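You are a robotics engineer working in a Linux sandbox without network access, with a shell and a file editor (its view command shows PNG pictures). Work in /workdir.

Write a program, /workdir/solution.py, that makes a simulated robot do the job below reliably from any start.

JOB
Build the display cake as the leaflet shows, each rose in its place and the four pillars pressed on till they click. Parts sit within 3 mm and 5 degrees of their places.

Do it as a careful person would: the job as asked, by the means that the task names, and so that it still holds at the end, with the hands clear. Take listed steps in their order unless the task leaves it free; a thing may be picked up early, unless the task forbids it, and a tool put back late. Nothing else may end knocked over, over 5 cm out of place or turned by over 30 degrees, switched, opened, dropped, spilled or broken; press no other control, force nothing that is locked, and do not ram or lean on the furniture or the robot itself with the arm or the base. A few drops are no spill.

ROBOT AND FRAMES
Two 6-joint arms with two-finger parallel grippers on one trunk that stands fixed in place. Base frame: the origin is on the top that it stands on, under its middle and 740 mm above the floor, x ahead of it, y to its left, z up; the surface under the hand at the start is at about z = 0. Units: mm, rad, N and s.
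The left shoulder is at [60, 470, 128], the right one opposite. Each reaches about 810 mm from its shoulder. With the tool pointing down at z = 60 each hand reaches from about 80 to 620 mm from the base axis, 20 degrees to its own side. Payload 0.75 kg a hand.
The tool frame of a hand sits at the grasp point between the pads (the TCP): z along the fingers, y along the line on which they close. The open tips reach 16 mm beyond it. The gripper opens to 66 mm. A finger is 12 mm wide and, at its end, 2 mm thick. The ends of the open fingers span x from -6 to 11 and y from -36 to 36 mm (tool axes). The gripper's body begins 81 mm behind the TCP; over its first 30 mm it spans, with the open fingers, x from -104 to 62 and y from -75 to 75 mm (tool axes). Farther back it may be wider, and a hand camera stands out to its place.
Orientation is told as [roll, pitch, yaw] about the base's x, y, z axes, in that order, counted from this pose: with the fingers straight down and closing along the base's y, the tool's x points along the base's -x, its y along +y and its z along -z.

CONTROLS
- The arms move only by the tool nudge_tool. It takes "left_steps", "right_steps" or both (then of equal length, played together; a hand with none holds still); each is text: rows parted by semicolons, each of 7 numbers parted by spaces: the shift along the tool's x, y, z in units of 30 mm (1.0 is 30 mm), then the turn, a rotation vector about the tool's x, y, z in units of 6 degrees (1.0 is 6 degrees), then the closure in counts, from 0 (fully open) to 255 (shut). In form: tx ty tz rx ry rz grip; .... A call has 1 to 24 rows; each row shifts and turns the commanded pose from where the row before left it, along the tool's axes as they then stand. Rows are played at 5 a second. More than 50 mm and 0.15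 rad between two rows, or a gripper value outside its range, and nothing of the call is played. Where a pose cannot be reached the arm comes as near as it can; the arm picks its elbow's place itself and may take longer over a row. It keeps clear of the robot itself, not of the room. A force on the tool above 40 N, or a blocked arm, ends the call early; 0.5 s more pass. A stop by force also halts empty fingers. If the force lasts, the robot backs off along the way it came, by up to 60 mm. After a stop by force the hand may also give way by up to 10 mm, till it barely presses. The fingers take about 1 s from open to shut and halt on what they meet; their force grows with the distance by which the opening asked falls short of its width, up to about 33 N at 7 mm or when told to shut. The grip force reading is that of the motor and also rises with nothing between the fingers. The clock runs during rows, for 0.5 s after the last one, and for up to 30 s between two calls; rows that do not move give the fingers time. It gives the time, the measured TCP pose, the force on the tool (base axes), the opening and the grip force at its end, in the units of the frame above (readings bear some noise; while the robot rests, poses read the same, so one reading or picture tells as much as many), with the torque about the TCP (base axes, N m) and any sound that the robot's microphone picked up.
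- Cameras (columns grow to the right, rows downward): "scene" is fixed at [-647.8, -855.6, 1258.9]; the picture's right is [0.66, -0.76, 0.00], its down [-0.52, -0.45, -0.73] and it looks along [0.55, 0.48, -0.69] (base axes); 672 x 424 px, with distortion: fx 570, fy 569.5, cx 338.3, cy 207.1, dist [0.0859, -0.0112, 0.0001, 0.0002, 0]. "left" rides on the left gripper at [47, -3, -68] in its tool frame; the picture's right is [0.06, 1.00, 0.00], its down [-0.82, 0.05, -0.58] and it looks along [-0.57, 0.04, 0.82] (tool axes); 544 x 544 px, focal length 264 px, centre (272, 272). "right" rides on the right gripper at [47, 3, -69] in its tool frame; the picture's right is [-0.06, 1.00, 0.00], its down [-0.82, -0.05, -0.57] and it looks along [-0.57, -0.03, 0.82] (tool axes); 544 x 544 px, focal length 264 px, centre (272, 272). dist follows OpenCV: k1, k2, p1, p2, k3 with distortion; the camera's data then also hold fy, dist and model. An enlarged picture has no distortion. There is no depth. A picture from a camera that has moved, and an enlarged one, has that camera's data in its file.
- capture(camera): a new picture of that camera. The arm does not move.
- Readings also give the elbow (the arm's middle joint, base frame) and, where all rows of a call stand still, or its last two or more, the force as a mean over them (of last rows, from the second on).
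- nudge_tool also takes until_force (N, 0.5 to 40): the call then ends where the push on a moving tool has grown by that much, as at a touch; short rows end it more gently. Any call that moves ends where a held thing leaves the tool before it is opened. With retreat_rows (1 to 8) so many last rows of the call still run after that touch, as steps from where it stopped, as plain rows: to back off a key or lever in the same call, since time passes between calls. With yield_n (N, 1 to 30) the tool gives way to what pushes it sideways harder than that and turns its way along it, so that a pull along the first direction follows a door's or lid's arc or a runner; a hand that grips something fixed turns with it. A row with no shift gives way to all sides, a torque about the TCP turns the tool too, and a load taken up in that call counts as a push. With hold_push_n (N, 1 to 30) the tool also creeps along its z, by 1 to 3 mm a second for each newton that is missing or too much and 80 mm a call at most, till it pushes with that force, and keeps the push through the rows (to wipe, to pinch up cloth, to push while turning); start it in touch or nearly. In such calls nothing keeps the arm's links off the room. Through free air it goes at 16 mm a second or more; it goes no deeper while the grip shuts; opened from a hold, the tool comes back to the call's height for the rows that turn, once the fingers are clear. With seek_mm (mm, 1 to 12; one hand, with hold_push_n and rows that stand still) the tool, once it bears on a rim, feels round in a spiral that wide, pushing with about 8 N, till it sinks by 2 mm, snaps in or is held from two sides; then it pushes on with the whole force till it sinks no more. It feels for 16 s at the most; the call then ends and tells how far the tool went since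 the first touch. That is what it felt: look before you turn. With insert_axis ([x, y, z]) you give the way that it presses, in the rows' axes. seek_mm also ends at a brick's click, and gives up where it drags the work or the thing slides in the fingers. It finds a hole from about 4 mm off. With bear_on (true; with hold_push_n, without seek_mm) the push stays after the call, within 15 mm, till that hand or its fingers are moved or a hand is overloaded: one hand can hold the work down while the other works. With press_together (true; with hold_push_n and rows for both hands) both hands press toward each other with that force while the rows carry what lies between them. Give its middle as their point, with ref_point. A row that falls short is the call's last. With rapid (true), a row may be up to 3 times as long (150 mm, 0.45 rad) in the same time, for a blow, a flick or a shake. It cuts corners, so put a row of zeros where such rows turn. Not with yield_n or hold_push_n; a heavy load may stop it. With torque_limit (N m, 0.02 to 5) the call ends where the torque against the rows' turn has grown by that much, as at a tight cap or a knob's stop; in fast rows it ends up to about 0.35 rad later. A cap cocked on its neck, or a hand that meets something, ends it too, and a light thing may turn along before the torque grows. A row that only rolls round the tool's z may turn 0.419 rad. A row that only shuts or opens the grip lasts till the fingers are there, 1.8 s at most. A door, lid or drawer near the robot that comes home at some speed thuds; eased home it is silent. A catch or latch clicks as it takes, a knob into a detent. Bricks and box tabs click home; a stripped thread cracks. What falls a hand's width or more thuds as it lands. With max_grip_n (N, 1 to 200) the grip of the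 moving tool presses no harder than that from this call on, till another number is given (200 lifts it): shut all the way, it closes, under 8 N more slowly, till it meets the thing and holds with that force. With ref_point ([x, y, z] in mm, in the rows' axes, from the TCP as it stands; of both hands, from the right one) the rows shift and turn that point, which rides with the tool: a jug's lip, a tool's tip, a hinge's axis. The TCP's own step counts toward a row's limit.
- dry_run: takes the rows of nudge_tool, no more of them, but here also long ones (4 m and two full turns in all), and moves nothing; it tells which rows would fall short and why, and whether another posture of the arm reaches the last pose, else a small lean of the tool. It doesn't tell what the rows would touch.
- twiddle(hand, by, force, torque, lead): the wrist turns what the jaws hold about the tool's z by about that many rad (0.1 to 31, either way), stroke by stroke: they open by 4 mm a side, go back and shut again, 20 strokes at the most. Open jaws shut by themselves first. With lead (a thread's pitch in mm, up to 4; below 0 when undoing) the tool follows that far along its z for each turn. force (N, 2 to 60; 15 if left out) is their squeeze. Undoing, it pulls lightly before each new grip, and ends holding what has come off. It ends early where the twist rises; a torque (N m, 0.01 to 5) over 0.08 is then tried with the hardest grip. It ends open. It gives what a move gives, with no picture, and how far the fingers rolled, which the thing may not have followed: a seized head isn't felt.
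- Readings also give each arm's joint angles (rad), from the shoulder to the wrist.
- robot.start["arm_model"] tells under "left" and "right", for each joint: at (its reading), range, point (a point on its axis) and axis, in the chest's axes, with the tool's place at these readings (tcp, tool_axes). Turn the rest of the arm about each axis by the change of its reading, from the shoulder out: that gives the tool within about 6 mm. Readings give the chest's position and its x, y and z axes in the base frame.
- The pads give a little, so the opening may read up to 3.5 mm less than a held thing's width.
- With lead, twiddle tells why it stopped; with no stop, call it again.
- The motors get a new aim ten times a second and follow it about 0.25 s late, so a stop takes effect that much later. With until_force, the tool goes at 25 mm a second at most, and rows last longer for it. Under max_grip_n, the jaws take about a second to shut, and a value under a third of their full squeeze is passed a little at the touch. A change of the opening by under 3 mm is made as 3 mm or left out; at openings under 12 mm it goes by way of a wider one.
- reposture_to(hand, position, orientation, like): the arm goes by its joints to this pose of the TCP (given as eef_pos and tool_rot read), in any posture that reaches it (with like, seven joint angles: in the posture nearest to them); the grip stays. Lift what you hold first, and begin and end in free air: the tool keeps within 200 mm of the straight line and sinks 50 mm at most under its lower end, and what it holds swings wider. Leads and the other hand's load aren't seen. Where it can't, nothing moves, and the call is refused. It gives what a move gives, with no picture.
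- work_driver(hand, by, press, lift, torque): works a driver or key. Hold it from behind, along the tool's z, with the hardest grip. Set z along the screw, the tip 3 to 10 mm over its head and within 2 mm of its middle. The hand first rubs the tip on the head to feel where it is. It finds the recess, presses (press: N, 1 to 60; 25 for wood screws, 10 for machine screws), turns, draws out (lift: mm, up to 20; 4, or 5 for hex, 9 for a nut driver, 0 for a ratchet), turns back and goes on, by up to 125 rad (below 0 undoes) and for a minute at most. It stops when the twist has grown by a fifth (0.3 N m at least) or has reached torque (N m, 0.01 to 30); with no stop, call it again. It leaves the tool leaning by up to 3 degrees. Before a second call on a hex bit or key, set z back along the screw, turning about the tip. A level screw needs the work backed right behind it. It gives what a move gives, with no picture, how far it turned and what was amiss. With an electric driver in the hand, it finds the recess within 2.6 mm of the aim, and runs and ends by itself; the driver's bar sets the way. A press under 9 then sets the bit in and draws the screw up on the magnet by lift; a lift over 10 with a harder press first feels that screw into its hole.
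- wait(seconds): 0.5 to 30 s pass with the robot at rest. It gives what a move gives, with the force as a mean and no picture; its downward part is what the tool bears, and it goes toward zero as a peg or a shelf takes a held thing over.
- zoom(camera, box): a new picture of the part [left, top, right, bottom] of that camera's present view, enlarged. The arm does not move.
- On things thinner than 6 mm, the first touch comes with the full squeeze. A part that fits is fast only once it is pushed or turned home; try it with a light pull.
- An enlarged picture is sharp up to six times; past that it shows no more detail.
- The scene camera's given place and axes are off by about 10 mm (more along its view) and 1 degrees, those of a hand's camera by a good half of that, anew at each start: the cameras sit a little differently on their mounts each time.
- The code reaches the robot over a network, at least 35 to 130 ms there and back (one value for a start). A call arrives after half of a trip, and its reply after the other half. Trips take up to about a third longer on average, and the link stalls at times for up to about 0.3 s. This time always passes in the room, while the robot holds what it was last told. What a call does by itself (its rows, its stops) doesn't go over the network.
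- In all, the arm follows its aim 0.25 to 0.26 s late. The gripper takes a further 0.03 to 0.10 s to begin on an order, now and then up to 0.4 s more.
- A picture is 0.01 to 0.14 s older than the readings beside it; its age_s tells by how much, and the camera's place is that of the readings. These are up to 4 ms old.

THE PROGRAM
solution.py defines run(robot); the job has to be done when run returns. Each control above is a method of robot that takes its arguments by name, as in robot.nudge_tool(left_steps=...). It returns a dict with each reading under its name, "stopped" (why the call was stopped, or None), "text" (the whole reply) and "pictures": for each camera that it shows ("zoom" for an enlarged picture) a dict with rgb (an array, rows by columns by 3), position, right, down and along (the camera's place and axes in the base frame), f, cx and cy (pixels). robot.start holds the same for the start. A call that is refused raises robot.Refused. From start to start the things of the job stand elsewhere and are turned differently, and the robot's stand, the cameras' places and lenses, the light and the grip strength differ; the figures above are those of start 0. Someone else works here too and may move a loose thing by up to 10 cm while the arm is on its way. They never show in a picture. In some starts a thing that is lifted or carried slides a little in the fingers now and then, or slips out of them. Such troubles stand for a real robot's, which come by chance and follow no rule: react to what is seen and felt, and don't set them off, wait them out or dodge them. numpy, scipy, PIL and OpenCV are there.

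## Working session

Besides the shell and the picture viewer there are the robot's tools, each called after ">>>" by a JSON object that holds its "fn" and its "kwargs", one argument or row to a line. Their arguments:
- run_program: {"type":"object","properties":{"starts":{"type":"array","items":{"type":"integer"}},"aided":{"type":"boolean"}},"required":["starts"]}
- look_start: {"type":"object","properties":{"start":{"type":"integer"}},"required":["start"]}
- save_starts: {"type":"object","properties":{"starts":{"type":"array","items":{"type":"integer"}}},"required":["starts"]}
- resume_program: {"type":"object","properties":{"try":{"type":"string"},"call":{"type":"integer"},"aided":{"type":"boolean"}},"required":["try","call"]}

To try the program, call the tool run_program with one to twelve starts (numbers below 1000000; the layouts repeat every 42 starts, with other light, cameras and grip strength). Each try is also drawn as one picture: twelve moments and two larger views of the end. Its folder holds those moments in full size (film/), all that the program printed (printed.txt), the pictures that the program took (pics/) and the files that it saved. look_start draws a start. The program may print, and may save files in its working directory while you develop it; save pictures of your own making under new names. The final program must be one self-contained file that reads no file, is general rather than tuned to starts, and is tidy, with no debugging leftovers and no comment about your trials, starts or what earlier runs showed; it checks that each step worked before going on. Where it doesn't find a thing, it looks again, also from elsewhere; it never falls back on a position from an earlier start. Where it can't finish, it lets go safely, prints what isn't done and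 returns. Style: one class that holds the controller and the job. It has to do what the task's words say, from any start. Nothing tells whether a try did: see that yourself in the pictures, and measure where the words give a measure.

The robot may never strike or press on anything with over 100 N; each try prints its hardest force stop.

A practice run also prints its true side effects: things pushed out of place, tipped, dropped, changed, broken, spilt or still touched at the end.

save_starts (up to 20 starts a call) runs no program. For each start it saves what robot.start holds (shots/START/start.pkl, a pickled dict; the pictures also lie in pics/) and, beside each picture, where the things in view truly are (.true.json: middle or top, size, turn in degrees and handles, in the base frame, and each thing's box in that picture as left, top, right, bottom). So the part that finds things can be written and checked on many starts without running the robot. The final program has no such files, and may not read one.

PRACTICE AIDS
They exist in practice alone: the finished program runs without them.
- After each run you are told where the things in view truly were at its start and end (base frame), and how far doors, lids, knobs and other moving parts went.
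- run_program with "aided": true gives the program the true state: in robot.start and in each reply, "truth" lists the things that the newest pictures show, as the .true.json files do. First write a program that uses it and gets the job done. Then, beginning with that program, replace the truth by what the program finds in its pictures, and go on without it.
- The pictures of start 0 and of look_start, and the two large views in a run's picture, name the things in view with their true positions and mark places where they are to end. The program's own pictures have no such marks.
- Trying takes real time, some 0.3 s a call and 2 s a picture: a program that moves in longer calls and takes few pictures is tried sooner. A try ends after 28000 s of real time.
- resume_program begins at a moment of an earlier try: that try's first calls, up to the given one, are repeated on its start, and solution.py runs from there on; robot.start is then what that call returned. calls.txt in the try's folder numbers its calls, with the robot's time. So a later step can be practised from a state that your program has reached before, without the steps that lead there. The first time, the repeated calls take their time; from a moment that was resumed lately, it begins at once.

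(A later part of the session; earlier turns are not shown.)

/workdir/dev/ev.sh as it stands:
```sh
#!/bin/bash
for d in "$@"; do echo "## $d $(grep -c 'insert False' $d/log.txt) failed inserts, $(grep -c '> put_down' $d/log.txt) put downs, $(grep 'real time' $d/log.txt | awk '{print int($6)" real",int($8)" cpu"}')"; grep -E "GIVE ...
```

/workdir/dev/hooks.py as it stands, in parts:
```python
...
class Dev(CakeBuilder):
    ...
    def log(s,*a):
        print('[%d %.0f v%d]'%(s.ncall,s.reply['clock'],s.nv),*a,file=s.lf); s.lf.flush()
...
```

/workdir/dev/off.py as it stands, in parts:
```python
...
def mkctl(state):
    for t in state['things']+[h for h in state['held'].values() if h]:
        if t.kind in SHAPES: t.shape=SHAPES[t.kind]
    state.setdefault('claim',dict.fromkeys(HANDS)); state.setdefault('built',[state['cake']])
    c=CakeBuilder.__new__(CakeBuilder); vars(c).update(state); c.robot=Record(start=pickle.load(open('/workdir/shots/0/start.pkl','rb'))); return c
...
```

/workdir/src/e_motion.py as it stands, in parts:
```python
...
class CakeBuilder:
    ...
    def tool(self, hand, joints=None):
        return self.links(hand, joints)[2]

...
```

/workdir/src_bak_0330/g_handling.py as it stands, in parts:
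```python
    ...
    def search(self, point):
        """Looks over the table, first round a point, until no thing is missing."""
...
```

```bash
cd /workdir; cat dev/hooks.py dev/x6.py dev/off.py
```

```text
# ======================= development hooks
import pickle, time, traceback, os
np.set_printoptions(precision=2,suppress=True,linewidth=220)
def brief(pose):
    z=pose[:3,Z]; return '%s tilt %.1f az %.0f head %.1f'%(np.round(pose[:3,3],1),np.arccos(np.clip(z[2],-1,1))/DEG,np.arctan2(z[1],z[0])/DEG,heading(pose)/DEG)
def tw(p): return np.round(untwist(p)*[1,1,1,57.3,57.3,57.3],1)
def traced(name,show=lambda s,r,*a,**k:r,pre=None):
    def f(s,*a,**k):
        if pre: s.log('>',name,pre(s,*a,**k))
        t=time.process_time(); r=getattr(CakeBuilder,name)(s,*a,**k); t=time.process_time()-t
        s.log(name,show(s,r,*a,**k),'(%.0fs cpu)'%t if t>5 else ''); return r
    return f
LASTQ=[0]; _fit_pose=fit_pose
def fit_pose(*a,**k):
    r=_fit_pose(*a,**k); LASTQ[0]=r[1]; return r
class Dev(CakeBuilder):
    def __init__(s,robot,load=None):
        s.lf=open('log.txt','w'); s.nv=0; s.ncall=-1; os.makedirs('views',exist_ok=True); s.trace=[]
        if load:
            state,start=pickle.load(open(load,'rb')); s.claim=dict.fromkeys(HANDS); s.lens={h:start['pictures'][h] for h in HANDS}
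            s.built=[state['cake']]; s.clicks=0; vars(s).update(state); s.robot=robot; s.ncall-=1; s.note(robot.start)
            for t in s.things+[h for h in s.held.values() if h]:
                if t.kind in SHAPES: t.shape=SHAPES[t.kind]
                vars(t).setdefault('is_sure',True)
        else: super().__init__(robot)
        s.t0=time.time()
    def log(s,*a):
        print('[%d %.0f v%d]'%(s.ncall,s.reply['clock'],s.nv),*a,file=s.lf); s.lf.flush()
    def note(s,reply):
        super().note(reply); s.ncall+=1
        if hasattr(s,'command'): s.trace.append((s.ncall,dict(s.command),dict(s.joints),{k:v for k,v in reply.items() if k!='pictures'}))
        lines=[l for l in reply['text'].split('\n') if not l.startswith(('left_','right_','chest','clock')) and 'joints allow' not in l]
        if 'passed its limit' in reply['text'] and s.ncall>0 and not globals().get('TOUGH'): s.log(lines); raise RuntimeError('force stop')
        if reply.get('stopped') or any(w in reply['text'] for w in ('out of reach','sound','click','thud','heard')): s.log('NOTE',reply.get('stopped'),lines)
    def look(s,hand,point=None,width=None):
        v=super().look(hand,point,width); s.ncall+=1; v.id=s.nv; s.nv+=1
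        d=dict(vars(v)); d['rgb']=np.round(v.rgb/s.balance[hand]).astype(np.uint8); d['balance']=s.balance[hand]; d['state']=s.state()
        pickle.dump(d,open('views/%03d.pkl'%v.id,'wb')); return v
    def state(s):
        d={k:v for k,v in vars(s).items() if k not in('robot','lf','reply','trace')}
        d['lens']={h:{**l,'rgb':np.zeros((len(l['rgb']),0))} for h,l in s.lens.items()}; return d
    def save(s,name): pickle.dump((s.state(),{'pictures':s.state()['lens']}),open(name+'.pkl','wb')); s.log('SAVED',name)
    def sight_cake(s,view,sightings):
        n=len(sightings); super().sight_cake(view,sightings); s.sightings=sightings
        if len(sightings)==n: s.log('cake not seen',view.hand)
        else: sightings[-1].id=view.id
    def travel(s,hand,tool):
        ok=super().travel(hand,tool)
        if not ok: s.log('travel failed',hand,tool[:3,3])
        return ok
    def report_cal(s):
        top=shift(z=PLATE_TOP)
        for h in HANDS:
            r=np.array([untwist(inverse(s.cake.pose@top)@s.tool(h,x.joints)@s.eye(h)@x.cake@top) for x in s.sightings if x.hand==h])
            e=s.errors[h]; s.log(h,len(r),'rms',np.sqrt((r**2).mean(0))*[1,1,1,1e3,1e3,1e3],'off',e[:6]/DEG,'cam',e[11:14],e[14:]/DEG)
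        s.log('cake',brief(s.cake.pose))
    def report_things(s):
        for t in s.known(*LOOSE,'leaflet'): s.log('  ',t.kind,np.round(middle_of(t.shape,t.pose)),brief(t.pose))
    def prepare(s):
        r=super().prepare(); s.log('prepare',r); s.report_cal(); s.save('cal'); return r
    def survey(s):
        r=super().survey(); s.log('survey',r,s.table.ravel()); s.report_things(); s.save('survey'); return r
    def add(s,kind,place):
        n=len(s.built); s.save('step%d'%n); s.log('=====',kind); s.place=place; r=super().add(kind,place); s.log('add',kind,r); return r
    def review(s,views):
        before=s.loose(); super().review(views)
        for t in before:
            if not among(t,s.things): s.log('  lost',t.kind,brief(t.pose))
        for t in s.loose():
            if not among(t,before): s.log('  found',t.kind,brief(t.pose))
    def collect_near(s,views,kind,points):
        before=s.loose(); t=time.process_time(); super().collect_near(views,kind,points)
        s.log('collect_near',kind,len(views),len(points),[brief(t.pose) for t in s.loose() if not among(t,before)],'%.0fs'%(time.process_time()-t))
    read_leaflet=traced('read_leaflet')
    inspect=traced('inspect',lambda s,r,i:r and brief(r.pose))
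    plan=traced('plan',lambda s,r,*a:r and (r.hand,r.is_final,float(round(r.cost,2)),'grip',brief(r.grip),'target',brief(r.target)))
    pick=traced('pick',lambda s,r,i,m:(r,s.opening[m.hand],s.reply[m.hand+'_gripper_force']))
    watch=traced('watch')
    lower=traced('lower',lambda s,r,h,seat,*a:(float(round(r,1)),tw(inverse(seat)@s.tool(h)@s.held[h].pose),s.force[h]))
    def press(s,hand):
        s.pressing=True; r=super().press(hand); s.pressing=False; s.log('press',r); return r
    def play(s,hand,path,**o):
        r=super().play(hand,path,**o)
        if getattr(s,'pressing',0):
            off=inverse(s.cake.pose@s.place)@s.tool(hand)@s.held[hand].pose
            s.log('   pressing',np.round(off[:3,3],1),'lean',np.round(off[:2,Z]/DEG,1),s.force[hand],np.round((s.command[hand]-s.joints[hand])*1e3),s.opening[hand])
        return r
    def permits(s,hand,tools):
        r=super().permits(hand,tools); s.ncall+=1
        if not r: s.log('not permitted',hand,brief(tools[-1]))
        return r
    fit_part=traced('fit_part'); put_down=traced('put_down',pre=lambda s,h,p:brief(p)); insert=traced('insert')
    def give_up(s,hand):
        if s.held[hand]:
            s.log('GIVE UP',hand,s.opening[hand]); s.nfail=getattr(s,'nfail',0)+1
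            if s.nfail>globals().get('PATIENCE',2): raise RuntimeError('too many')
        super().give_up(hand)
    def handiest_turn(s,hand,place):
        r=super().handiest_turn(hand,place)
        if r is None or not np.allclose(r,place): s.log('turn changed',None if r is None else round(heading(inverse(place)@r)/DEG))
        return r
    def measure_in_hand(s,hand):
        p=s.held[hand].pose; r=super().measure_in_hand(hand); s.log('in hand',r,'%.2f'%LASTQ[0],'moved',tw(inverse(p)@s.held[hand].pose),'open',s.opening[hand]); return r
    def measure_over_cake(s,hands,item,pose):
        cake=s.cake.pose; r=super().measure_over_cake(hands,item,pose); off=inverse(s.cake.pose@s.place)@r[0]
        s.log('over cake q=%.2f'%r[1],'at',np.round(off[:3,3],1),'lean',np.round(off[:2,Z]/DEG,1),'head %.1f'%(heading(off)/DEG),'surprise',tw(inverse(pose)@r[0]),'cake moved',tw(inverse(cake)@s.cake.pose)[[0,1,5]]); return r
def run(robot):
    c=Dev(robot,globals().get('LOAD'))
    try: experiment(c)
    except Exception: c.log(traceback.format_exc()); print(traceback.format_exc()[-600:])
    c.log('real time',time.time()-c.t0,'cpu',time.process_time()); pickle.dump(c.trace,open('trace.pkl','wb')); c.save('end')
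PATIENCE=20; TOUGH=True
def experiment(c):
    if not globals().get('LOAD'): return c.run()
    n=len(c.built)-1
    for i,(kind,place) in enumerate(c.steps(['pink rose','yellow rose','white rose'])):
        if i>=n and not c.add(kind,place): break
    for h in HANDS: c.give_up(h); c.park(h)
import sys,pickle,glob,json,time
exec(''.join(open(f).read() for f in sorted(glob.glob('/workdir/src/[a-h]_*.py'))))
np.set_printoptions(precision=2,suppress=True,linewidth=200)
from PIL import Image
def mkview(P):
    return Record(pose=camera_pose(P),f=P['f'],centre=np.array([P['cx'],P['cy']]),rgb=P['rgb'].astype(np.float32),hidden=np.zeros(P['rgb'].shape[:2],bool))
def mkctl(state):
    for t in state['things']+[h for h in state['held'].values() if h]:
        if t.kind in SHAPES: t.shape=SHAPES[t.kind]
    state.setdefault('claim',dict.fromkeys(HANDS)); state.setdefault('built',[state['cake']])
    c=CakeBuilder.__new__(CakeBuilder); vars(c).update(state); c.robot=Record(start=pickle.load(open('/workdir/shots/0/start.pkl','rb'))); return c
def loadview(run,i):
    d=pickle.load(open('/workdir/runs/%s/views/%03d.pkl'%(run,i),'rb')); c=mkctl(d.pop('state')); v=Record(**d)
    if not isinstance(v.joints,dict): v.joints={**c.joints,v.hand:v.joints}; v.openings=dict(c.opening)
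    v.rgb=v.rgb*v.balance; v.hidden=np.zeros(v.rgb.shape[:2],bool); return c,v
def overlay(view,items,reach=1,k=1,flip=True,text=''):
    im=cv2.resize(np.clip(view.rgb,0,255).astype(np.uint8),None,fx=k,fy=k,interpolation=cv2.INTER_AREA if k<1 else cv2.INTER_CUBIC)
    hid=cv2.resize(view.hidden.astype(np.uint8),None,fx=k,fy=k)>0
    im[hid&~ndimage.binary_erosion(hid)]=(80,80,255)
    for shape,pose in items:
        e=find_edges(view,shape,pose,reach); u=project(view,carry(pose,e.points))[0]; g=edge_gaps(e,pose)
        for p,f,gg,n in zip(u,e.found,g,0.2*reach+0.3*e.size+e.slack):
            cv2.circle(im,tuple(int(v) for v in (p*k-.5)*16),14,(0,255,0) if f and abs(gg)<2*n else (255,0,255) if f else (255,255,0),-1,cv2.LINE_AA,4)
    im=np.ascontiguousarray(im[::-1,::-1] if flip else im); cv2.putText(im,str(text),(3,14),0,.45,(255,255,0),1); return im
def sheet(ims,out='/workdir/v/a.png',cols=3):
    h=max(i.shape[0] for i in ims); w=max(i.shape[1] for i in ims); W=np.zeros((h*((len(ims)+cols-1)//cols),w*min(cols,len(ims)),3),np.uint8)
    for i,im in enumerate(ims): W[i//cols*h:i//cols*h+im.shape[0],i%cols*w:i%cols*w+im.shape[1]]=im
    Image.fromarray(W).save(out)
def sup_gaps(e,shape,pose):
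    g=np.zeros(len(e.points))
    for i in set(e.pieces):
        m=e.pieces==i; u=project(e.view,carry(pose,shape[i].points))[0]
        g[m]=((e.normals[m]@u.T).max(1)-np.sum(e.spots[m]*e.normals[m],1))*e.size[m]
    return g
def fit_shape(groups,build,par,spread,reaches=(2,1.5,1,1,.6,.6),fixed=(),sig=3,verbose=True):
    """groups: list of [views,pose]; optimises par (dict) and poses"""
    keys=[k for k in par if k not in fixed]; p0=dict(par); spread=np.array(spread,float); org=[g[1] for g in groups]; st=[np.zeros(6) for g in groups]
    def P(i,x):
        m=shift(*org[i][:3,3]); return m@twist(x*spread)@inverse(m)@org[i]
    for reach in reaches:
        sh=build(par); shs=[build({**par,k:par[k]+1e-2}) for k in keys]
        H=np.eye(len(keys))/sig**2; g=np.array([par[k]-p0[k] for k in keys])/sig**2; back=[]; meds=[]
        for i,(views,_) in enumerate(groups):
            E=[find_edges(v,sh,P(i,st[i]),reach) for v in views]; N=[.2*reach+.3*e.size+e.slack for e in E]
            res=lambda s,x:np.concatenate([(sup_gaps(e,s,P(i,x))/n)[e.found] for e,n in zip(E,N)])
            r=res(sh,st[i])
            J=np.stack([(res(sh,st[i]+d)-r)/1e-4 for d in np.eye(6)*1e-4]+[(res(s,st[i])-r)/1e-2 for s in shs],1)
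            w=1/(1+r**2); A=J.T@(J*w[:,None]); b=J.T@(w*r); A[:6,:6]+=np.eye(6); b[:6]+=st[i]
            Ai=np.linalg.inv(A[:6,:6]); H+=A[6:,6:]-A[6:,:6]@Ai@A[:6,6:]; g+=b[6:]-A[6:,:6]@Ai@b[:6]; back.append((Ai,A[:6,6:],b[:6]))
            meds.append(np.median(abs(np.concatenate([(sup_gaps(e,sh,P(i,st[i]))/e.size)[e.found] for e in E]))))
        dx=-np.linalg.solve(H,g)
        for k,v in zip(keys,dx): par[k]+=v
        for i,(Ai,B,b) in enumerate(back):
            st[i]=st[i]-Ai@(b+B@dx); groups[i][1]=P(i,st[i])
    if verbose: print(' '.join('%s=%.2f(%.2f)'%(k,par[k],s) for k,s in zip(keys,np.sqrt(np.diag(np.linalg.inv(H))))),'| med px %.2f'%np.median(meds))
    return par
```

```bash
cd /workdir; dev/ev.sh runs/022_start0 runs/022_start16 runs/022_start4
```

```text
## runs/022_start0 1 failed inserts, 4 put downs, 1077 real 80 cpu
[7 11 v1] cake not seen left
[83 163 v24] travel failed left [169.68 321.72 258.3 ]
[183 329 v47] NOTE None ['heard: thud']
[186 331 v48] pick (False, 44.1, 0.0) 
[194 346 v50] inspect None 
[210 374 v54] plan None 
## runs/022_start16 1 failed inserts, 5 put downs, 1308 real 137 cpu
[117 240 v34] collect_near white rose 2 3 [] 4s
[117 240 v34] inspect None (7s cpu)
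[284 454 v67] NOTE None ['heard: thud']
[287 456 v68] pick (False, 44.5, 0.0) 
[293 465 v70] inspect None 
[590 841 v128] pick (False, 32.7, 0.0) 
[609 866 v131] pick (False, 33.2, 0.0) 
[719 1006 v150] pick (False, 33.0, 0.0) 
[738 1028 v153] pick (False, 33.2, 0.1) 
[756 1050 v156] pick (False, 33.3, 0.1) 
[773 1071 v159] pick (False, 33.2, 0.1) 
[792 1094 v162] pick (False, 33.2, 0.0) 
[811 1117 v165] pick (False, 33.1, 0.1) 
[828 1139 v168] pick (False, 33.2, 0.1) 
[846 1161 v171] pick (False, 33.1, 0.0) 
## runs/022_start4 0 failed inserts, 1 put downs, 933 real 80 cpu
[7 11 v1] cake not seen left
[10 15 v2] cake not seen left
[10 15 v2] travel failed left [252.15  -6.08 258.65]
[343 506 v83] travel failed left [109.61 318.38  81.38]
[343 506 v83] pick (False, 44.5, 0.0) 
[589 802 v131] not permitted right [ 244.3 -354.2   18.3] tilt 138.8 az 87 head 87.0
```

```bash
cd /workdir; grep -n "" runs/022_start16/log.txt | sed -n '1,40p' | cut -c1-200; echo ...; awk -F'[][ ]' '$2>=560 && $2<=870' runs/022_start16/log.txt | cut -c1-220
```

```text
1:[75 146 v22] prepare True
2:[75 146 v22] left 11 rms [0.11 0.18 0.12 0.54 0.71 0.75] off [-1.26  0.2   0.49  3.08 -0.07 -0.22] cam [ 4.14 -4.02 -3.31] [0.08 0.56 0.32]
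3:[75 146 v22] right 11 rms [0.17 0.09 0.11 0.85 0.9  0.9 ] off [-0.65 -0.29 -0.41  2.76 -0.27 -3.22] cam [ 3.4  -2.03  3.71] [ 0.11  0.07 -0.17]
4:[75 146 v22] cake [350.8 -49.    0. ] tilt 0.0 az 0 head 0.3
5:[75 146 v22] SAVED cal
6:[103 189 v30] survey True [ -65. -675.  715.  575.]
7:[103 189 v30]    leaflet [ 694. -329.   80.] [ 518.3 -331.9    0.3] tilt 27.0 az 1 head 0.9
8:[103 189 v30]    block [319. 226.  13.] [318.7 226.1   1.4] tilt 1.0 az -0 head 0.3
9:[103 189 v30]    upper plate [ 426. -264.   18.] [ 426.4 -263.7    0.9] tilt 0.5 az 81 head -12.8
10:[103 189 v30]    top tier [536. 217.  24.] [536.3 217.5  -0.1] tilt 0.3 az -95 head 4.8
11:[103 189 v30]    topper [154. 249.  31.] [153.3 248.8   0.6] tilt 0.7 az -30 head 6.4
12:[103 189 v30]    pillar [ 278. -385.   12.] [ 308.2 -406.2   12.6] tilt 91.0 az 145 head -35.1
13:[103 189 v30]    pillar [ 441. -377.   13.] [ 451.9 -413.    13.5] tilt 91.3 az 106 head -73.7
14:[103 189 v30]    pillar [ 126. -271.   11.] [ 161.2 -259.5   11.9] tilt 90.7 az -162 head 17.9
15:[103 189 v30]    pillar [ 138. -156.   12.] [ 163.1 -184.2   12.2] tilt 91.0 az 131 head -49.6
16:[103 189 v30]    red rose [391. 211.  19.] [410.2 202.2  19.4] tilt 90.0 az 156 head -40.4
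17:[103 189 v30]    pink rose [542.  -7.  18.] [541.6  -6.7   0. ] tilt 0.1 az -68 head 5.5
18:[103 189 v30]    yellow rose [316. 416.  18.] [315.6 415.6   0. ] tilt 0.1 az -86 head 1.2
19:[103 189 v30]    white rose [162. 253.  16.] [144.3 247.3  15.6] tilt 90.0 az 17 head -152.7
20:[103 189 v30] SAVED survey
21:[106 222 v31] read_leaflet ['pink rose', 'yellow rose', 'white rose'] 
22:[106 222 v31] SAVED step1
23:[106 222 v31] ===== red rose
24:[110 228 v32]   found pink rose [543.2  -6.6  -0.1] tilt 0.2 az -74 head 1.6
25:[110 228 v32] inspect [543.2  -6.6  -0.1] tilt 0.2 az -74 head 1.6 
26:[117 240 v34] collect_near white rose 2 3 [] 4s
27:[117 240 v34] inspect None (7s cpu)
28:[120 253 v35]   found white rose [109.7 108.7   0. ] tilt 0.0 az -32 head -0.4
29:[126 263 v37]   found red rose [410.1 201.9  18.4] tilt 89.7 az 155 head 155.8
30:[126 263 v37] inspect [410.1 201.9  18.4] tilt 89.7 az 155 head 155.8 
31:[128 266 v37] plan ('left', False, 3.4, 'grip', '[-9.  0. 29.] tilt 90.0 az -0 head -0.0', 'target', '[449.2 385.2  20.7] tilt 90.0 az -100 head -100.0') 
32:[138 278 v38] pick (True, 35.1, 6.7) 
33:[138 278 v38] > put_down [449.2 385.2  20.7] tilt 90.0 az -100 head -100.0
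34:[140 280 v39] in hand True 0.91 moved [ 0.3  0.2 -0.3  0.1  0.1  0.2] open 35.1
35:[145 289 v40] in hand True 0.95 moved [-0.   0.  -0.  -0.   0.1 -0.3] open 35.1
36:[151 295 v40] lower (0.8, array([-0.8,  0.2, -0. , -0.3,  0. ,  0.2]), array([0. , 0.5, 1.1])) 
37:[153 298 v40] put_down None 
38:[159 306 v42]   found red rose [449.3 385.1  19.1] tilt 89.9 az -100 head -99.2
39:[159 306 v42] inspect [449.3 385.1  19.1] tilt 89.9 az -100 head -99.2 
40:[161 308 v42] plan ('left', True, 2.72, 'grip', '[-4.6  0.  34.9] tilt 130.0 az 0 head 180.0', 'target', '[350.8 -49.   70. ] tilt 0.0 az 104 head -134.7') 
...
[563 804 v123] lower (1.7, array([ 0. , -0.2,  1.7,  0.2,  0.1, -0. ]), array([-3.3, -4.8,  5.2])) 
[564 805 v123]    pressing [0.2 0.  1.5] lean [-0.5  0.4] [ 0.3  0.4 12.1] [ -7.  17.  14. -35.  -2.  -0.] 14.8
[565 806 v123] NOTE None ['heard: snap']
[565 806 v123]    pressing [ 0.8 -1.3  0.5] lean [-1.7  1.3] [ 1.   4.8 14.1] [-13.  26.  23. -45.   2. -11.] 14.8
[566 807 v123]    pressing [ 0.9 -1.3  0.4] lean [-1.6  1.4] [-0.7 -0.4  0. ] [-2. -2.  4.  1. -3. -5.] 14.8
[566 807 v123] press True
[566 807 v123] insert True 
[566 807 v123] fit_part ['right', 'left'] 
[571 811 v125] over cake q=0.76 at [-0.2 -0.3  0.6] lean [ 0.2 -0.2] head 105.6 surprise [ 1.   0.8  0.3  1.3 -2.   0.1] cake moved [ 0.2 -0.1  0.3]
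[571 811 v125] add pillar True
[571 811 v125] SAVED step7
[571 811 v125] ===== pillar
[579 827 v127]   found pillar [ 161.9 -259.2   11.9] tilt 91.0 az -161 head 16.3
[579 827 v127] inspect [ 161.9 -259.2   11.9] tilt 91.0 az -161 head 16.3 
[581 829 v127] plan ('right', False, 3.38, 'grip', '[-13.    1.1  22. ] tilt 90.0 az -5 head 175.0', 'target', '[ 236.  -370.    12.6] tilt 91.0 az 60 head 161.3') 
[590 841 v128] pick (False, 32.7, 0.0) 
[597 854 v130]   found pillar [ 163.7 -184.2   12.9] tilt 91.1 az 131 head -46.0
[597 854 v130] inspect [ 163.7 -184.2   12.9] tilt 91.1 az 131 head -46.0 
[599 856 v130] plan ('right', False, 3.92, 'grip', '[-12.8  -2.3  22. ] tilt 90.0 az 10 head -170.0', 'target', '[ 351.4 -367.1   12.6] tilt 91.0 az -60 head -155.7') 
[609 866 v131] pick (False, 33.2, 0.0) 
[616 876 v133]   found pillar [ 160.4 -255.1   12.6] tilt 91.4 az -161 head 24.1
[616 876 v133] inspect [ 160.4 -255.1   12.6] tilt 91.4 az -161 head 24.1 
[618 878 v133] plan ('right', False, 3.51, 'grip', '[-13.    1.1  22. ] tilt 90.0 az -5 head 175.0', 'target', '[ 360.1 -371.    12.6] tilt 91.0 az -60 head 41.3') 
[626 887 v134] pick (True, 21.4, 26.7) 
[626 887 v134] > put_down [ 360.1 -371.    12.6] tilt 91.0 az -60 head 41.3
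[628 888 v135] in hand True 0.94 moved [ 0.1  0.1 -0.3  0.2 -0.4  0.3] open 21.4
[635 906 v136] in hand True 1.00 moved [-0.3  0.  -0.   0.   0.3 -0.3] open 21.4
[642 912 v136] lower (0.4, array([-0.4,  0.7, -0.2, -0.1,  0.1,  0.2]), array([-0.1,  0.2,  2. ])) 
[644 915 v136] put_down None 
[650 922 v138]   found pillar [ 361.4 -370.4   11.7] tilt 91.0 az -60 head 118.7
[650 922 v138] inspect [ 361.4 -370.4   11.7] tilt 91.0 az -60 head 118.7 
[652 924 v138] plan ('right', True, 1.65, 'grip', '[-7.7  0.  49.4] tilt 130.0 az 0 head 180.0', 'target', '[387.9 -85.7  86. ] tilt 0.0 az 87 head 76.0') 
[663 937 v139] pick (True, 14.8, 26.5) 
[665 938 v140] in hand True 0.96 moved [-0.4  0.4 -0.1  0.2  0.2  3.4] open 14.8
[665 938 v140] turn changed 75
[670 950 v141] in hand True 0.87 moved [ 0.1 -0.1  0.  -0.1  0.1  0.8] open 14.8
[671 955 v141] watch True 
[677 959 v143] over cake q=0.85 at [ 0.9  0.9 25. ] lean [-0.  -0.2] head 75.8 surprise [ 0.7  0.   0.2 -0.1 -0.2  0.7] cake moved [-0.3 -0.  -0.4]
[681 962 v145] over cake q=0.69 at [ 0.4 -0.6 16.5] lean [-0.5 -0.3] head 75.5 surprise [-0.2 -0.2 -0.1 -0.1 -0.5  0.2] cake moved [ 0.1 -0.2 -0.1]
[688 968 v145] lower (1.5, array([ 0.6, -0.4,  1.5, -0.1, -0.1, -0.1]), array([-1.6, -3.1,  8. ])) 
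[689 969 v145]    pressing [ 0.4 -0.1  1.2] lean [-0.3  0.1] [0.2 1.7 9.9] [ -5.  18.  10. -18.   8.  -3.] 14.6
[690 970 v145]    pressing [-0.1 -0.8  1.2] lean [-0.8  0.6] [ 1.4  2.1 12.5] [ -7.  26.  15. -22.  11.  -6.] 14.7
[691 971 v145] NOTE None ['heard: snap']
[691 971 v145]    pressing [-0.1 -2.2  0.3] lean [-1.3  1.2] [ 3.8  5.2 15.4] [ -8.  32.  20. -28.  12.  -6.] 14.8
[692 972 v145]    pressing [-0.2 -2.5  0.2] lean [-1.  1.] [1.1 1.6 0.3] [ -1.   2.  -3. -13.  -1.   6.] 14.8
[692 972 v145] press True
[692 972 v145] insert True 
[692 972 v145] fit_part ['right', 'left'] 
[697 976 v147] over cake q=0.80 at [-0.2 -0.3  0.4] lean [0. 0.] head 76.4 surprise [ 1.1  0.9  0.2  1.3 -0.7  0.4] cake moved [-0.5 -0.9 -0.1]
[697 976 v147] add pillar True
[697 976 v147] SAVED step8
[697 976 v147] ===== pillar
[705 992 v149]   found pillar [ 159.8 -187.3   11.9] tilt 91.0 az 130 head -48.9
[705 992 v149] inspect [ 159.8 -187.3   11.9] tilt 91.0 az 130 head -48.9 
[707 994 v149] plan ('right', False, 4.26, 'grip', '[-12.8  -2.3  22. ] tilt 90.0 az 10 head -170.0', 'target', '[ 298.7 -321.3   12.6] tilt 91.0 az -80 head -175.7') 
[719 1006 v150] pick (False, 33.0, 0.0) 
[726 1015 v152]   found pillar [ 159.3 -187.7   11.7] tilt 91.2 az 130 head -50.9
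[726 1015 v152] inspect [ 159.3 -187.7   11.7] tilt 91.2 az 130 head -50.9 
[728 1018 v152] plan ('right', False, 4.11, 'grip', '[-12.8  -2.3  22. ] tilt 90.0 az 10 head -170.0', 'target', '[ 277.8 -395.9   12.6] tilt 91.0 az 80 head -15.7') 
[738 1028 v153] pick (False, 33.2, 0.1) 
[744 1037 v155]   found pillar [ 158.3 -188.1   11.6] tilt 91.2 az 129 head -52.4
[744 1037 v155] inspect [ 158.3 -188.1   11.6] tilt 91.2 az 129 head -52.4 
[746 1039 v155] plan ('right', False, 4.43, 'grip', '[-12.8  -2.3  22. ] tilt 90.0 az 10 head -170.0', 'target', '[ 325.2 -386.8   12.6] tilt 91.0 az -20 head -115.7') 
[756 1050 v156] pick (False, 33.3, 0.1) 
[762 1059 v158]   found pillar [ 159.2 -187.7   12.3] tilt 91.2 az 129 head -50.1
[762 1059 v158] inspect [ 159.2 -187.7   12.3] tilt 91.2 az 129 head -50.1 
[764 1061 v158] plan ('right', False, 4.07, 'grip', '[-12.8  -2.3  22. ] tilt 90.0 az 10 head -170.0', 'target', '[ 315.4 -372.    12.6] tilt 91.0 az -60 head -155.7') 
[773 1071 v159] pick (False, 33.2, 0.1) 
[779 1080 v161]   found pillar [ 158.3 -188.2   12. ] tilt 91.1 az 129 head -50.1
[779 1080 v161] inspect [ 158.3 -188.2   12. ] tilt 91.1 az 129 head -50.1 
[781 1082 v161] plan ('right', False, 4.11, 'grip', '[-12.8  -2.3  22. ] tilt 90.0 az 10 head -170.0', 'target', '[ 301.7 -383.1   12.6] tilt 91.0 az -60 head -155.7') 
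[792 1094 v162] pick (False, 33.2, 0.0) 
[798 1104 v164]   found pillar [ 158.3 -188.4   12.4] tilt 91.1 az 129 head -48.0
[798 1104 v164] inspect [ 158.3 -188.4   12.4] tilt 91.1 az 129 head -48.0 
[800 1106 v164] plan ('right', False, 4.05, 'grip', '[-12.8  -2.3  22. ] tilt 90.0 az 10 head -170.0', 'target', '[ 331.2 -368.3   12.6] tilt 91.0 az -60 head -155.7') 
[811 1117 v165] pick (False, 33.1, 0.1) 
[817 1127 v167]   found pillar [ 157.6 -188.5   12.1] tilt 91.2 az 128 head -52.2
[817 1127 v167] inspect [ 157.6 -188.5   12.1] tilt 91.2 az 128 head -52.2 
[819 1129 v167] plan ('right', False, 4.26, 'grip', '[-12.8  -2.3  22. ] tilt 90.0 az 10 head -170.0', 'target', '[ 288.8 -326.2   12.6] tilt 91.0 az 120 head 24.3') 
[828 1139 v168] pick (False, 33.2, 0.1) 
[834 1148 v170]   found pillar [ 157.3 -188.7   12.4] tilt 91.2 az 128 head -55.3
[834 1148 v170] inspect [ 157.3 -188.7   12.4] tilt 91.2 az 128 head -55.3 
[836 1150 v170] plan ('right', False, 4.29, 'grip', '[-12.8  -2.3  22. ] tilt 90.0 az 10 head -170.0', 'target', '[ 255.7 -327.1   12.6] tilt 91.0 az 0 head -95.7') 
[846 1161 v171] pick (False, 33.1, 0.0) 
[852 1170 v173]   found pillar [ 157.5 -188.6   12.1] tilt 91.2 az 128 head -50.6
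[852 1170 v173] inspect [ 157.5 -188.6   12.1] tilt 91.2 az 128 head -50.6 
[854 1172 v173] plan ('right', False, 4.05, 'grip', '[-12.8  -2.3  22. ] tilt 90.0 az 10 head -170.0', 'target', '[ 225.  -357.2   12.6] tilt 91.0 az 0 head -95.7') 
[862 1181 v174] pick (True, 21.3, 27.1) 
[862 1181 v174] > put_down [ 225.  -357.2   12.6] tilt 91.0 az 0 head -95.7
[864 1182 v175] in hand True 1.00 moved [ 0.9  0.8  0.2  0.8 -0.6  1.5] open 21.3
[869 1193 v176] in hand True 1.00 moved [ 0.3  0.1  0.1  0.  -0.2 -0.5] open 21.3
```

```bash
cd /workdir; cat > dev/tr.py <<'EOF'
exec(open('/workdir/dev/off.py').read())
run=sys.argv[1]; hand=sys.argv[2]; a,b=int(sys.argv[3]),int(sys.argv[4])
tr=pickle.load(open('/workdir/runs/%s/trace.pkl'%run,'rb'))
st,_=pickle.load(open('/workdir/runs/%s/end.pkl'%run,'rb')); c=mkctl(st)
for n,cmd,j,rep in tr:
    if a<=n<=b:
        t=c.tool(hand,j[hand]); tc=c.tool(hand,cmd[hand])
        lines=[l for l in rep['text'].split('\n') if not l.startswith(('left_','right_','chest','clock'))]
        print(n,np.round(t[:3,3],1),'cmd-act',np.round((tc-t)[:3,3],1),'q',np.round(j[hand],3),'dq',np.round((cmd[hand]-j[hand])*1e3),'F',rep[hand+'_contact_force'],rep[hand+'_opening'],rep['stopped'],' '.join(lines)[:150])
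EOF
python3 dev/tr.py 022_start16 right 705 722; sed -n '706,722p' runs/022_start16/calls.txt | cut -c1-140
```

```text
706 [ 216.1 -190.2  113.5] cmd-act [ 2.1  0.1 -3.1] q [ 1.05  0.19  1.77 -0.    1.55 -1.24] dq [ -4.   8.   0.  -2.  -7. -13.] F [-1.4, -2.9, 0.8] 32.8 None right joints allow a turn about the tool's z of: [4.189, -1.745]
708 [ 151.1 -167.1   99.5] cmd-act [ 67.1 -23.   10.8] q [ 1.26  0.07  1.95  0.01  1.3  -0.98] dq [-216.  126. -176.   -9.  243. -270.] F [1.2, 3.2, -0.7] 32.8 None right joints allow a turn about the tool's z of: [4.014, -2.094]
709 [ 151.5 -165.2   76.5] cmd-act [-1.5 -3.1 24.2] q [ 1.26  0.09  2.    0.01  1.2  -0.99] dq [ -1. -38. -40.   2.  93.  -3.] F [0.7, 0.1, 1.6] 32.8 None right joints allow a turn about the tool's z of: [4.014, -1.92]
710 [ 149.8 -166.1   71.3] cmd-act [ 0.2 -2.1 -0.6] q [ 1.26  0.11  2.01  0.01  1.2  -0.98] dq [ -7.  -2.   6.   7.   1. -12.] F [0.4, 0.4, 0.9] 32.8 None right joints allow a turn about the tool's z of: [4.014, -1.92]
711 [ 149.  -168.3   69.6] cmd-act [-0.7 -1.8 -3.4] q [ 1.26  0.11  2.01  0.02  1.2  -1.  ] dq [ 2.  6.  6. -3. -3. -1.] F [1.6, 3.4, 0.6] 32.8 None right joints allow a turn about the tool's z of: [4.014, -1.92]
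712 [ 148.8 -168.4   69.5] cmd-act [-0.7 -3.5  0.2] q [ 1.26  0.11  2.01  0.02  1.2  -1.  ] dq [ -5. -11.  14.   7.  -4. -13.] F [1.1, 3.1, -1.2] 32.8 None 
714 [ 147.3 -169.7   48. ] cmd-act [ 0.8 -2.2 21.8] q [ 1.26  0.14  2.05  0.03  1.12 -1.01] dq [ -5. -44. -26.  -0.  72.  -3.] F [0.5, -0.1, 2.4] 32.8 None right joints allow a turn about the tool's z of: [4.014, -1.92]
715 [ 147.7 -168.4   32.5] cmd-act [-2.6 -4.3  9.5] q [ 1.26  0.17  2.07  0.03  1.07 -1.01] dq [ -1. -23.  -4.   6.  43. -11.] F [-0.7, 1.1, 1.6] 32.8 None right joints allow a turn about the tool's z of: [4.014, -1.92]
716 [ 146.5 -168.7   25.3] cmd-act [-1.2 -3.9  1.7] q [ 1.26  0.19  2.08  0.03  1.05 -1.02] dq [-2. -6.  4.  2. 17. -6.] F [1.1, 0.6, 2.3] 32.8 None right joints allow a turn about the tool's z of: [4.014, -1.92]
717 [ 146.6 -168.7   24.7] cmd-act [-1.6 -4.4 -5.6] q [ 1.26  0.19  2.08  0.03  1.05 -1.02] dq [ -2.  11.  11.   5.  -4. -14.] F [1.7, 1.8, 6.5] 22.0 None right joints allow a turn about the tool's z of: [4.014, -1.92]
718 [ 146.6 -169.5   23.7] cmd-act [-1.6 -3.6 -4.6] q [ 1.26  0.19  2.08  0.03  1.05 -1.02] dq [ -2.   9.   9.   6.  -3. -14.] F [0.2, 0.5, 1.3] 33.0 None right joints allow a turn about the tool's z of: [4.014, -1.92]
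719 [ 146.3 -168.4   67.4] cmd-act [ -1.3  -4.6 -48.3] q [ 1.26  0.11  2.02  0.03  1.19 -1.01] dq [  -4.   93.   68.    9. -145.  -21.] F [0.6, 0.1, -2.5] 33.0 None right joints allow a turn about the tool's z of: [4.014, -1.92]
720 [ 126.4 -208.8  144.2] cmd-act [ 20.5  41.  -71.8] q [ 1.13 -0.03  1.96  0.23  1.57  0.23] dq [  126.   121.    52.  -202.  -374. -1248.] F [-0.7, 0.4, -2.6] 33.0 None right joints allow a turn about the tool's z of: [2.793, -3.142]
721 [ 126.3 -208.6  144.7] cmd-act [ 1.3 -0.1  3.8] q [ 1.13 -0.03  1.96  0.23  1.57  0.23] dq [-6. -7. -6.  3.  8. -7.] F [0.2, 0.4, -3.0] 33.0 None 
706 993.8 s nudge_tool
707 993.9 s dry_run
708 995.1 s nudge_tool
709 995.9 s nudge_tool
710 996.7 s nudge_tool
711 997.5 s nudge_tool
712 998.8 s wait
713 998.9 s zoom
714 999.9 s nudge_tool
715 1000.9 s nudge_tool
716 1001.7 s nudge_tool
717 1002.9 s nudge_tool
718 1004.1 s nudge_tool
719 1005.5 s nudge_tool
720 1008.6 s nudge_tool
721 1009.8 s wait
722 1009.9 s zoom
```

```bash
cd /workdir; python3 - <<'EOF'
import glob,re,collections
res=collections.defaultdict(list)
for f in sorted(glob.glob('runs/02[0-2]_*/log.txt')):
    kind=None; g=None
    for l in open(f):
        m=re.search(r'===== (.*)',l)
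        if m: kind=m.group(1).replace('pink','small').replace('yellow','small').replace('white','small')
        m=re.search(r"plan \('(\w+)', (\w+), [\d.]+, 'grip', '\[([^\]]*)\] tilt ([\d.]+)",l)
        if m:
            p=[float(x) for x in m.group(3).split()]; g=(m.group(2),round((p[0]**2+p[1]**2)**.5),round(p[2]),round(float(m.group(4))))
        m=re.search(r'pick \((\w+), ([\d.]+)',l)
        if m: res[(kind,)+g].append(float(m.group(2)) if m.group(1)=='True' else -float(m.group(2)))
for k in sorted(res): print(k,len(res[k]),sorted(res[k])[:4],sorted(res[k])[-3:])
EOF
```

```text
('pillar', 'False', 9, 32, 65) 1 [14.9] [14.9]
('pillar', 'False', 10, 36, 90) 6 [14.9, 14.9, 14.9, 15.0] [15.0, 15.0, 15.0]
('pillar', 'False', 11, 30, 60) 1 [14.8] [14.8]
('pillar', 'False', 13, 19, 75) 1 [21.3] [21.3]
('pillar', 'False', 13, 22, 90) 17 [-33.3, -33.2, -33.2, -33.2] [21.3, 21.4, 21.5]
('pillar', 'False', 13, 36, 90) 15 [14.6, 14.7, 14.7, 14.7] [15.0, 15.0, 15.2]
('pillar', 'True', 8, 42, 125) 1 [14.8] [14.8]
('pillar', 'True', 8, 49, 125) 11 [14.7, 14.8, 14.8, 14.8] [15.0, 15.0, 15.1]
('pillar', 'True', 8, 49, 130) 44 [14.4, 14.5, 14.6, 14.6] [15.1, 15.1, 15.1]
('pillar', 'True', 9, 41, 120) 2 [14.8, 15.0] [14.8, 15.0]
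('pillar', 'True', 9, 48, 120) 9 [14.8, 14.8, 14.8, 14.9] [15.2, 15.2, 15.7]
('red rose', 'False', 4, 25, 45) 1 [35.3] [35.3]
('red rose', 'False', 6, 23, 45) 2 [35.8, 36.0] [35.8, 36.0]
('red rose', 'False', 6, 29, 90) 1 [35.2] [35.2]
('red rose', 'False', 6, 35, 135) 1 [35.1] [35.1]
('red rose', 'False', 9, 27, 75) 1 [36.0] [36.0]
('red rose', 'False', 9, 29, 90) 6 [35.0, 35.1, 35.1, 35.3] [35.3, 35.3, 35.6]
('red rose', 'True', 4, 35, 135) 1 [36.0] [36.0]
('red rose', 'True', 5, 34, 125) 4 [35.0, 35.0, 35.2, 35.3] [35.0, 35.2, 35.3]
('red rose', 'True', 5, 35, 130) 12 [34.9, 35.0, 35.1, 35.1] [35.8, 36.0, 36.1]
('small rose', 'False', 7, 29, 115) 1 [26.6] [26.6]
('small rose', 'False', 8, 18, 45) 1 [26.2] [26.2]
('small rose', 'False', 11, 26, 90) 1 [26.2] [26.2]
('small rose', 'True', 2, 37, 160) 20 [-44.5, 26.4, 26.4, 26.4] [26.9, 27.0, 27.1]
('small rose', 'True', 3, 36, 150) 5 [26.3, 26.3, 26.6, 26.9] [26.6, 26.9, 26.9]
('small rose', 'True', 4, 35, 140) 13 [-44.0, 26.4, 26.5, 26.5] [26.8, 26.9, 27.0]
('small rose', 'True', 4, 36, 150) 21 [-44.6, -44.5, -44.5, -44.5] [26.9, 26.9, 27.1]
('small rose', 'True', 5, 34, 130) 1 [26.7] [26.7]
('small rose', 'True', 5, 35, 135) 2 [26.2, 26.8] [26.2, 26.8]
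('small rose', 'True', 5, 35, 140) 2 [26.5, 26.9] [26.5, 26.9]
('top tier', 'True', 31, 52, 145) 8 [-56.5, 36.3, 37.4, 37.7] [38.2, 38.6, 39.5]
('top tier', 'True', 31, 52, 155) 3 [35.5, 36.5, 38.0] [35.5, 36.5, 38.0]
('top tier', 'True', 31, 53, 165) 4 [35.2, 36.0, 36.3, 36.3] [36.0, 36.3, 36.3]
('topper', 'False', 4, 55, 135) 2 [43.5, 43.7] [43.5, 43.7]
('topper', 'True', 2, 50, 155) 1 [11.2] [11.2]
('topper', 'True', 3, 50, 145) 2 [11.2, 11.2] [11.2, 11.2]
('topper', 'True', 4, 49, 135) 9 [11.1, 11.1, 11.2, 11.2] [11.2, 11.3, 11.3]
('topper', 'True', 5, 48, 125) 1 [11.1] [11.1]
('upper plate', 'True', 2, 32, 155) 4 [27.0, 27.1, 27.1, 27.3] [27.1, 27.1, 27.3]
('upper plate', 'True', 3, 32, 155) 41 [26.9, 26.9, 26.9, 26.9] [27.2, 27.2, 27.3]
```

```bash
cd /workdir; awk -F'[][ ]' '$2>=160 && $2<=240' runs/022_start0/log.txt | cut -c1-200; python3 dev/tr.py 022_start0 left 176 187 | cut -c1-210; awk -F'[][ ]' '$2>=265 && $2<=310' runs/022_start16/log.txt | cut -c1-200;  python3 dev/tr.py 022_start16 left 277 288 | cut -c1-210
```

```text
[161 291 v41] lower (0.9, array([ 0.2, -0.7,  0.9, -0.1,  0. , -0.1]), array([-3.8,  3.3,  0.1])) 
[164 292 v43] over cake q=0.81 at [-0.1  0.   0.7] lean [-0.4 -0.3] head -135.2 surprise [-0.1  0.4 -0.   0.1  0.5 -0. ] cake moved [0.1 0.1 0.1]
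[164 292 v43] insert True 
[164 292 v43] fit_part ['left', 'right'] 
[169 297 v45] over cake q=0.84 at [-0.2  0.2  0.2] lean [-0.2 -0.5] head -135.1 surprise [ 0.1 -0.2 -0.5 -0.3 -0.   0.1] cake moved [-0.1 -0.  -0. ]
[169 297 v45] add red rose True
[169 297 v45] SAVED step2
[169 297 v45] ===== pink rose
[177 314 v47]   found pink rose [ 90.7 337.7   0. ] tilt 0.0 az -137 head -0.0
[177 314 v47] inspect [ 90.7 337.7   0. ] tilt 0.0 az -137 head -0.0 
[179 317 v47] plan ('left', True, 4.79, 'grip', '[ 2.5 -2.5 36.1] tilt 150.0 az 135 head -45.0', 'target', '[232.3  57.5  66.8] tilt 0.0 az 11 head 30.3') 
[183 329 v47] NOTE None ['heard: thud']
[186 331 v48] pick (False, 44.1, 0.0) 
[194 346 v50]   found pink rose [ 20.9 279.5  36.9] tilt 179.5 az 27 head -170.9
[194 346 v50] inspect None 
[202 360 v52]   found pink rose [ 20.8 279.2  37.1] tilt 179.7 az 24 head 168.7
[202 360 v52] inspect [ 20.8 279.2  37.1] tilt 179.7 az 24 head 168.7 
[210 374 v54]   found pink rose [ 20.9 279.3  36.7] tilt 179.8 az 105 head -175.2
[210 374 v54] inspect [ 20.9 279.3  36.7] tilt 179.8 az 105 head -175.2 
[210 374 v54] plan None 
[219 392 v56]   found pink rose [ 20.8 279.6  36.5] tilt 179.7 az 43 head 179.8
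[219 392 v56] inspect [ 20.8 279.6  36.5] tilt 179.7 az 43 head 179.8 
[221 395 v56] plan ('left', False, 10.92, 'grip', '[-7.8  0.  18.2] tilt 45.0 az 0 head 0.0', 'target', '[460.6 146.7  15.5] tilt 90.0 az 40 head 130.0') 
[232 410 v57] pick (True, 26.2, 8.2) 
[232 410 v57] > put_down [460.6 146.7  15.5] tilt 90.0 az 40 head 130.0
[234 412 v58] in hand True 0.95 moved [-0.   0.4 -0.1 -0.1 -0.5  0.7] open 26.2
[240 423 v59] in hand True 0.91 moved [-0.1  0.  -0.   0.1  0.1  0.3] open 26.2
176 [108.9 256.9 103.9] cmd-act [ 1.6 -3.  -0.4] q [ 1.03 -0.22  2.31  0.36  1.29  2.16] dq [ -4.  13. -10.   6.  -0.  -2.] F [-1.4, 3.1, 0.1] 52.8 None 
178 [108.6 256.2 104.2] cmd-act [ 1.9 -2.3 -0.7] q [ 1.04 -0.22  2.31  0.36  1.28  2.17] dq [ -6.  13.  -8.   5.   1. -12.] F [-2.0, 2.1, -0.1] 44.1 None left joints allow a turn about the tool's z of: [5.236, 
180 [106.4 255.7 133.5] cmd-act [  4.2  -1.8 -30. ] q [ 1.05 -0.28  2.25  0.36  1.38  2.22] dq [-17.  69.  50.  13. -97. -64.] F [-0.3, -0.2, -2.2] 44.1 None left joints allow a turn about the tool's z of: [5.2
181 [ 98.2 299.  120.6] cmd-act [ 10.8 -44.7  16.8] q [ 1.09 -0.29  2.32  0.24  1.46 -0.67] dq [ -48.   15.  -80.  120.  -73. 2879.] F [2.0, -1.4, -0.6] 44.1 None left joints allow a turn about the tool's z of:
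182 [ 94.  330.6 112.3] cmd-act [  3.9 -31.4   8.7] q [ 1.13 -0.3   2.38  0.15  1.51 -2.83] dq [ -41.    9.  -57.   89.  -46. 2156.] F [1.2, -2.6, 0.3] 44.1 None left joints allow a turn about the tool's z of: 
183 [ 94.4 331.3  84.8] cmd-act [-1.   1.8 28.3] q [ 1.13 -0.25  2.44  0.15  1.4  -2.86] dq [ -5. -58. -54.   2. 123.  12.] F [-0.4, -0.5, 2.0] 44.1 None left joints allow a turn about the tool's z of: [0.175, 
184 [ 93.8 333.5  81.7] cmd-act [-0.1 -0.8  1.3] q [ 1.12 -0.23  2.44  0.15  1.39 -2.86] dq [-1. -1. -4.  3.  5. -4.] F [-0.1, 0.1, 1.1] 44.1 None left joints allow a turn about the tool's z of: [0.175, -5.934]
185 [ 94.  333.9  81.5] cmd-act [-1.6  1.9 -0.5] q [ 1.12 -0.23  2.44  0.15  1.39 -2.87] dq [-2.  7.  2.  5.  8. -5.] F [-0.5, -1.2, 0.6] 44.1 None 
187 [ 75.5 333.  132.5] cmd-act [ 16.8   2.8 -51.5] q [ 0.91 -0.4   2.44  0.38  1.58 -0.15] dq [  211.   176.     9.  -222.  -178. -2719.] F [-0.6, 0.2, -2.7] 44.1 None left joints allow a turn about the tool's
[265 425 v63] over cake q=0.73 at [ 0.5 -1.1  1.2] lean [-0.3  1.2] head 15.3 surprise [-0.1 -0.9  0.5 -1.1  0.1 -0. ] cake moved [ 0.1 -0.2 -0.1]
[265 425 v63] insert True 
[265 425 v63] fit_part ['left', 'right'] 
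[270 429 v65] over cake q=0.89 at [ 0.7 -0.8  0.1] lean [-0.2  0.6] head 15.3 surprise [ 0.3  0.2 -1.1  0.6 -0.   0.1] cake moved [0.1 0.1 0.1]
[270 429 v65] add pink rose True
[270 429 v65] SAVED step3
[270 429 v65] ===== yellow rose
[279 446 v67]   found yellow rose [315.7 415.2   0.4] tilt 0.6 az 104 head 3.4
[279 446 v67] inspect [315.7 415.2   0.4] tilt 0.6 az 104 head 3.4 
[281 448 v67] plan ('left', True, 3.44, 'grip', '[-2.3  0.6 36.6] tilt 160.0 az -15 head 165.0', 'target', '[264.1 -49.5  66.8] tilt 0.0 az -160 head -134.7') 
[284 454 v67] NOTE None ['heard: thud']
[287 456 v68] pick (False, 44.5, 0.0) 
[293 465 v70]   found yellow rose [337.  397.9  14.5] tilt 90.2 az -50 head 128.5
[293 465 v70] inspect None 
[299 474 v72]   found yellow rose [336.9 398.   15.1] tilt 90.4 az -50 head 133.5
[299 474 v72] inspect [336.9 398.   15.1] tilt 90.4 az -50 head 133.5 
[305 482 v74]   found yellow rose [336.9 397.9  14.7] tilt 90.0 az -50 head 121.3
[305 482 v74] inspect [336.9 397.9  14.7] tilt 90.0 az -50 head 121.3 
[307 485 v74] plan ('left', False, 8.13, 'grip', '[-11.   0.  26.] tilt 90.0 az 0 head 180.0', 'target', '[208.3 395.2  15.5] tilt 90.0 az 20 head 20.0') 
277 [357.9 331.7 108.7] cmd-act [-4.1  1.4 25. ] q [0.37 0.17 1.8  0.1  1.45 1.85] dq [  2. -33. -42.  -4.  88.  14.] F [1.3, -0.7, 1.3] 44.5 None left joints allow a turn about the tool's z of: [4.887, -1.222]
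278 [357.7 331.8 107.4] cmd-act [-3.6  1.2 -3.7] q [0.37 0.17 1.81 0.1  1.45 1.85] dq [ 2.  3. 12. -3. -1.  1.] F [1.0, -0.8, 1.0] 44.5 None 
280 [357.4 331.9 106.9] cmd-act [-3.3  1.1 -3.3] q [0.37 0.17 1.81 0.1  1.45 1.85] dq [ 2.  2. 11. -3. -1.  1.] F [0.9, -0.2, 2.5] 44.5 None left joints allow a turn about the tool's z of: [4.887, -1.222]
282 [316.3 412.5 155. ] cmd-act [ 37.8 -79.5 -51.3] q [ 0.24 -0.52  2.34 -0.03  0.95  0.02] dq [ 137.  684. -523.  125.  496. 1837.] F [3.0, -1.1, 1.5] 44.5 None left joints allow a turn about the tool's z of: 
283 [318.2 413.8  89.2] cmd-act [-4.2  0.7 66. ] q [ 0.23 -0.41  2.52 -0.04  0.66  0.01] dq [   6. -115. -163.  -12.  292.    7.] F [-0.3, -0.3, 2.2] 44.5 None left joints allow a turn about the tool's z of: [2
284 [316.  413.   84.4] cmd-act [-1.2  1.5  0.6] q [ 0.24 -0.4   2.52 -0.03  0.65  0.  ] dq [  4.  -7.   3. -19.   5.  16.] F [-0.6, 0.1, 1.9] 44.5 None left joints allow a turn about the tool's z of: [2.967, -
285 [313.9 414.9  82.9] cmd-act [-1.6 -0.3 -2.4] q [ 0.24 -0.4   2.53 -0.04  0.66  0.01] dq [  7.   4.   4. -10.  -1.  11.] F [3.1, -0.6, -1.2] 44.5 None left joints allow a turn about the tool's z of: [2.967, 
286 [313.5 415.3  82.7] cmd-act [-3.3  1.4  0.1] q [ 0.24 -0.41  2.53 -0.04  0.66  0.01] dq [  7. -12.   8. -20.   6.  18.] F [3.1, -0.9, -0.4] 44.5 None 
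288 [267.  405.7 139.8] cmd-act [ 43.2  11.1 -57.1] q [ 0.12 -0.28  2.2   0.18  1.44  0.37] dq [ 124. -143.  338. -243. -778. -339.] F [-2.8, 0.3, -1.6] 44.5 None left joints allow a turn about the tool's z of:
```

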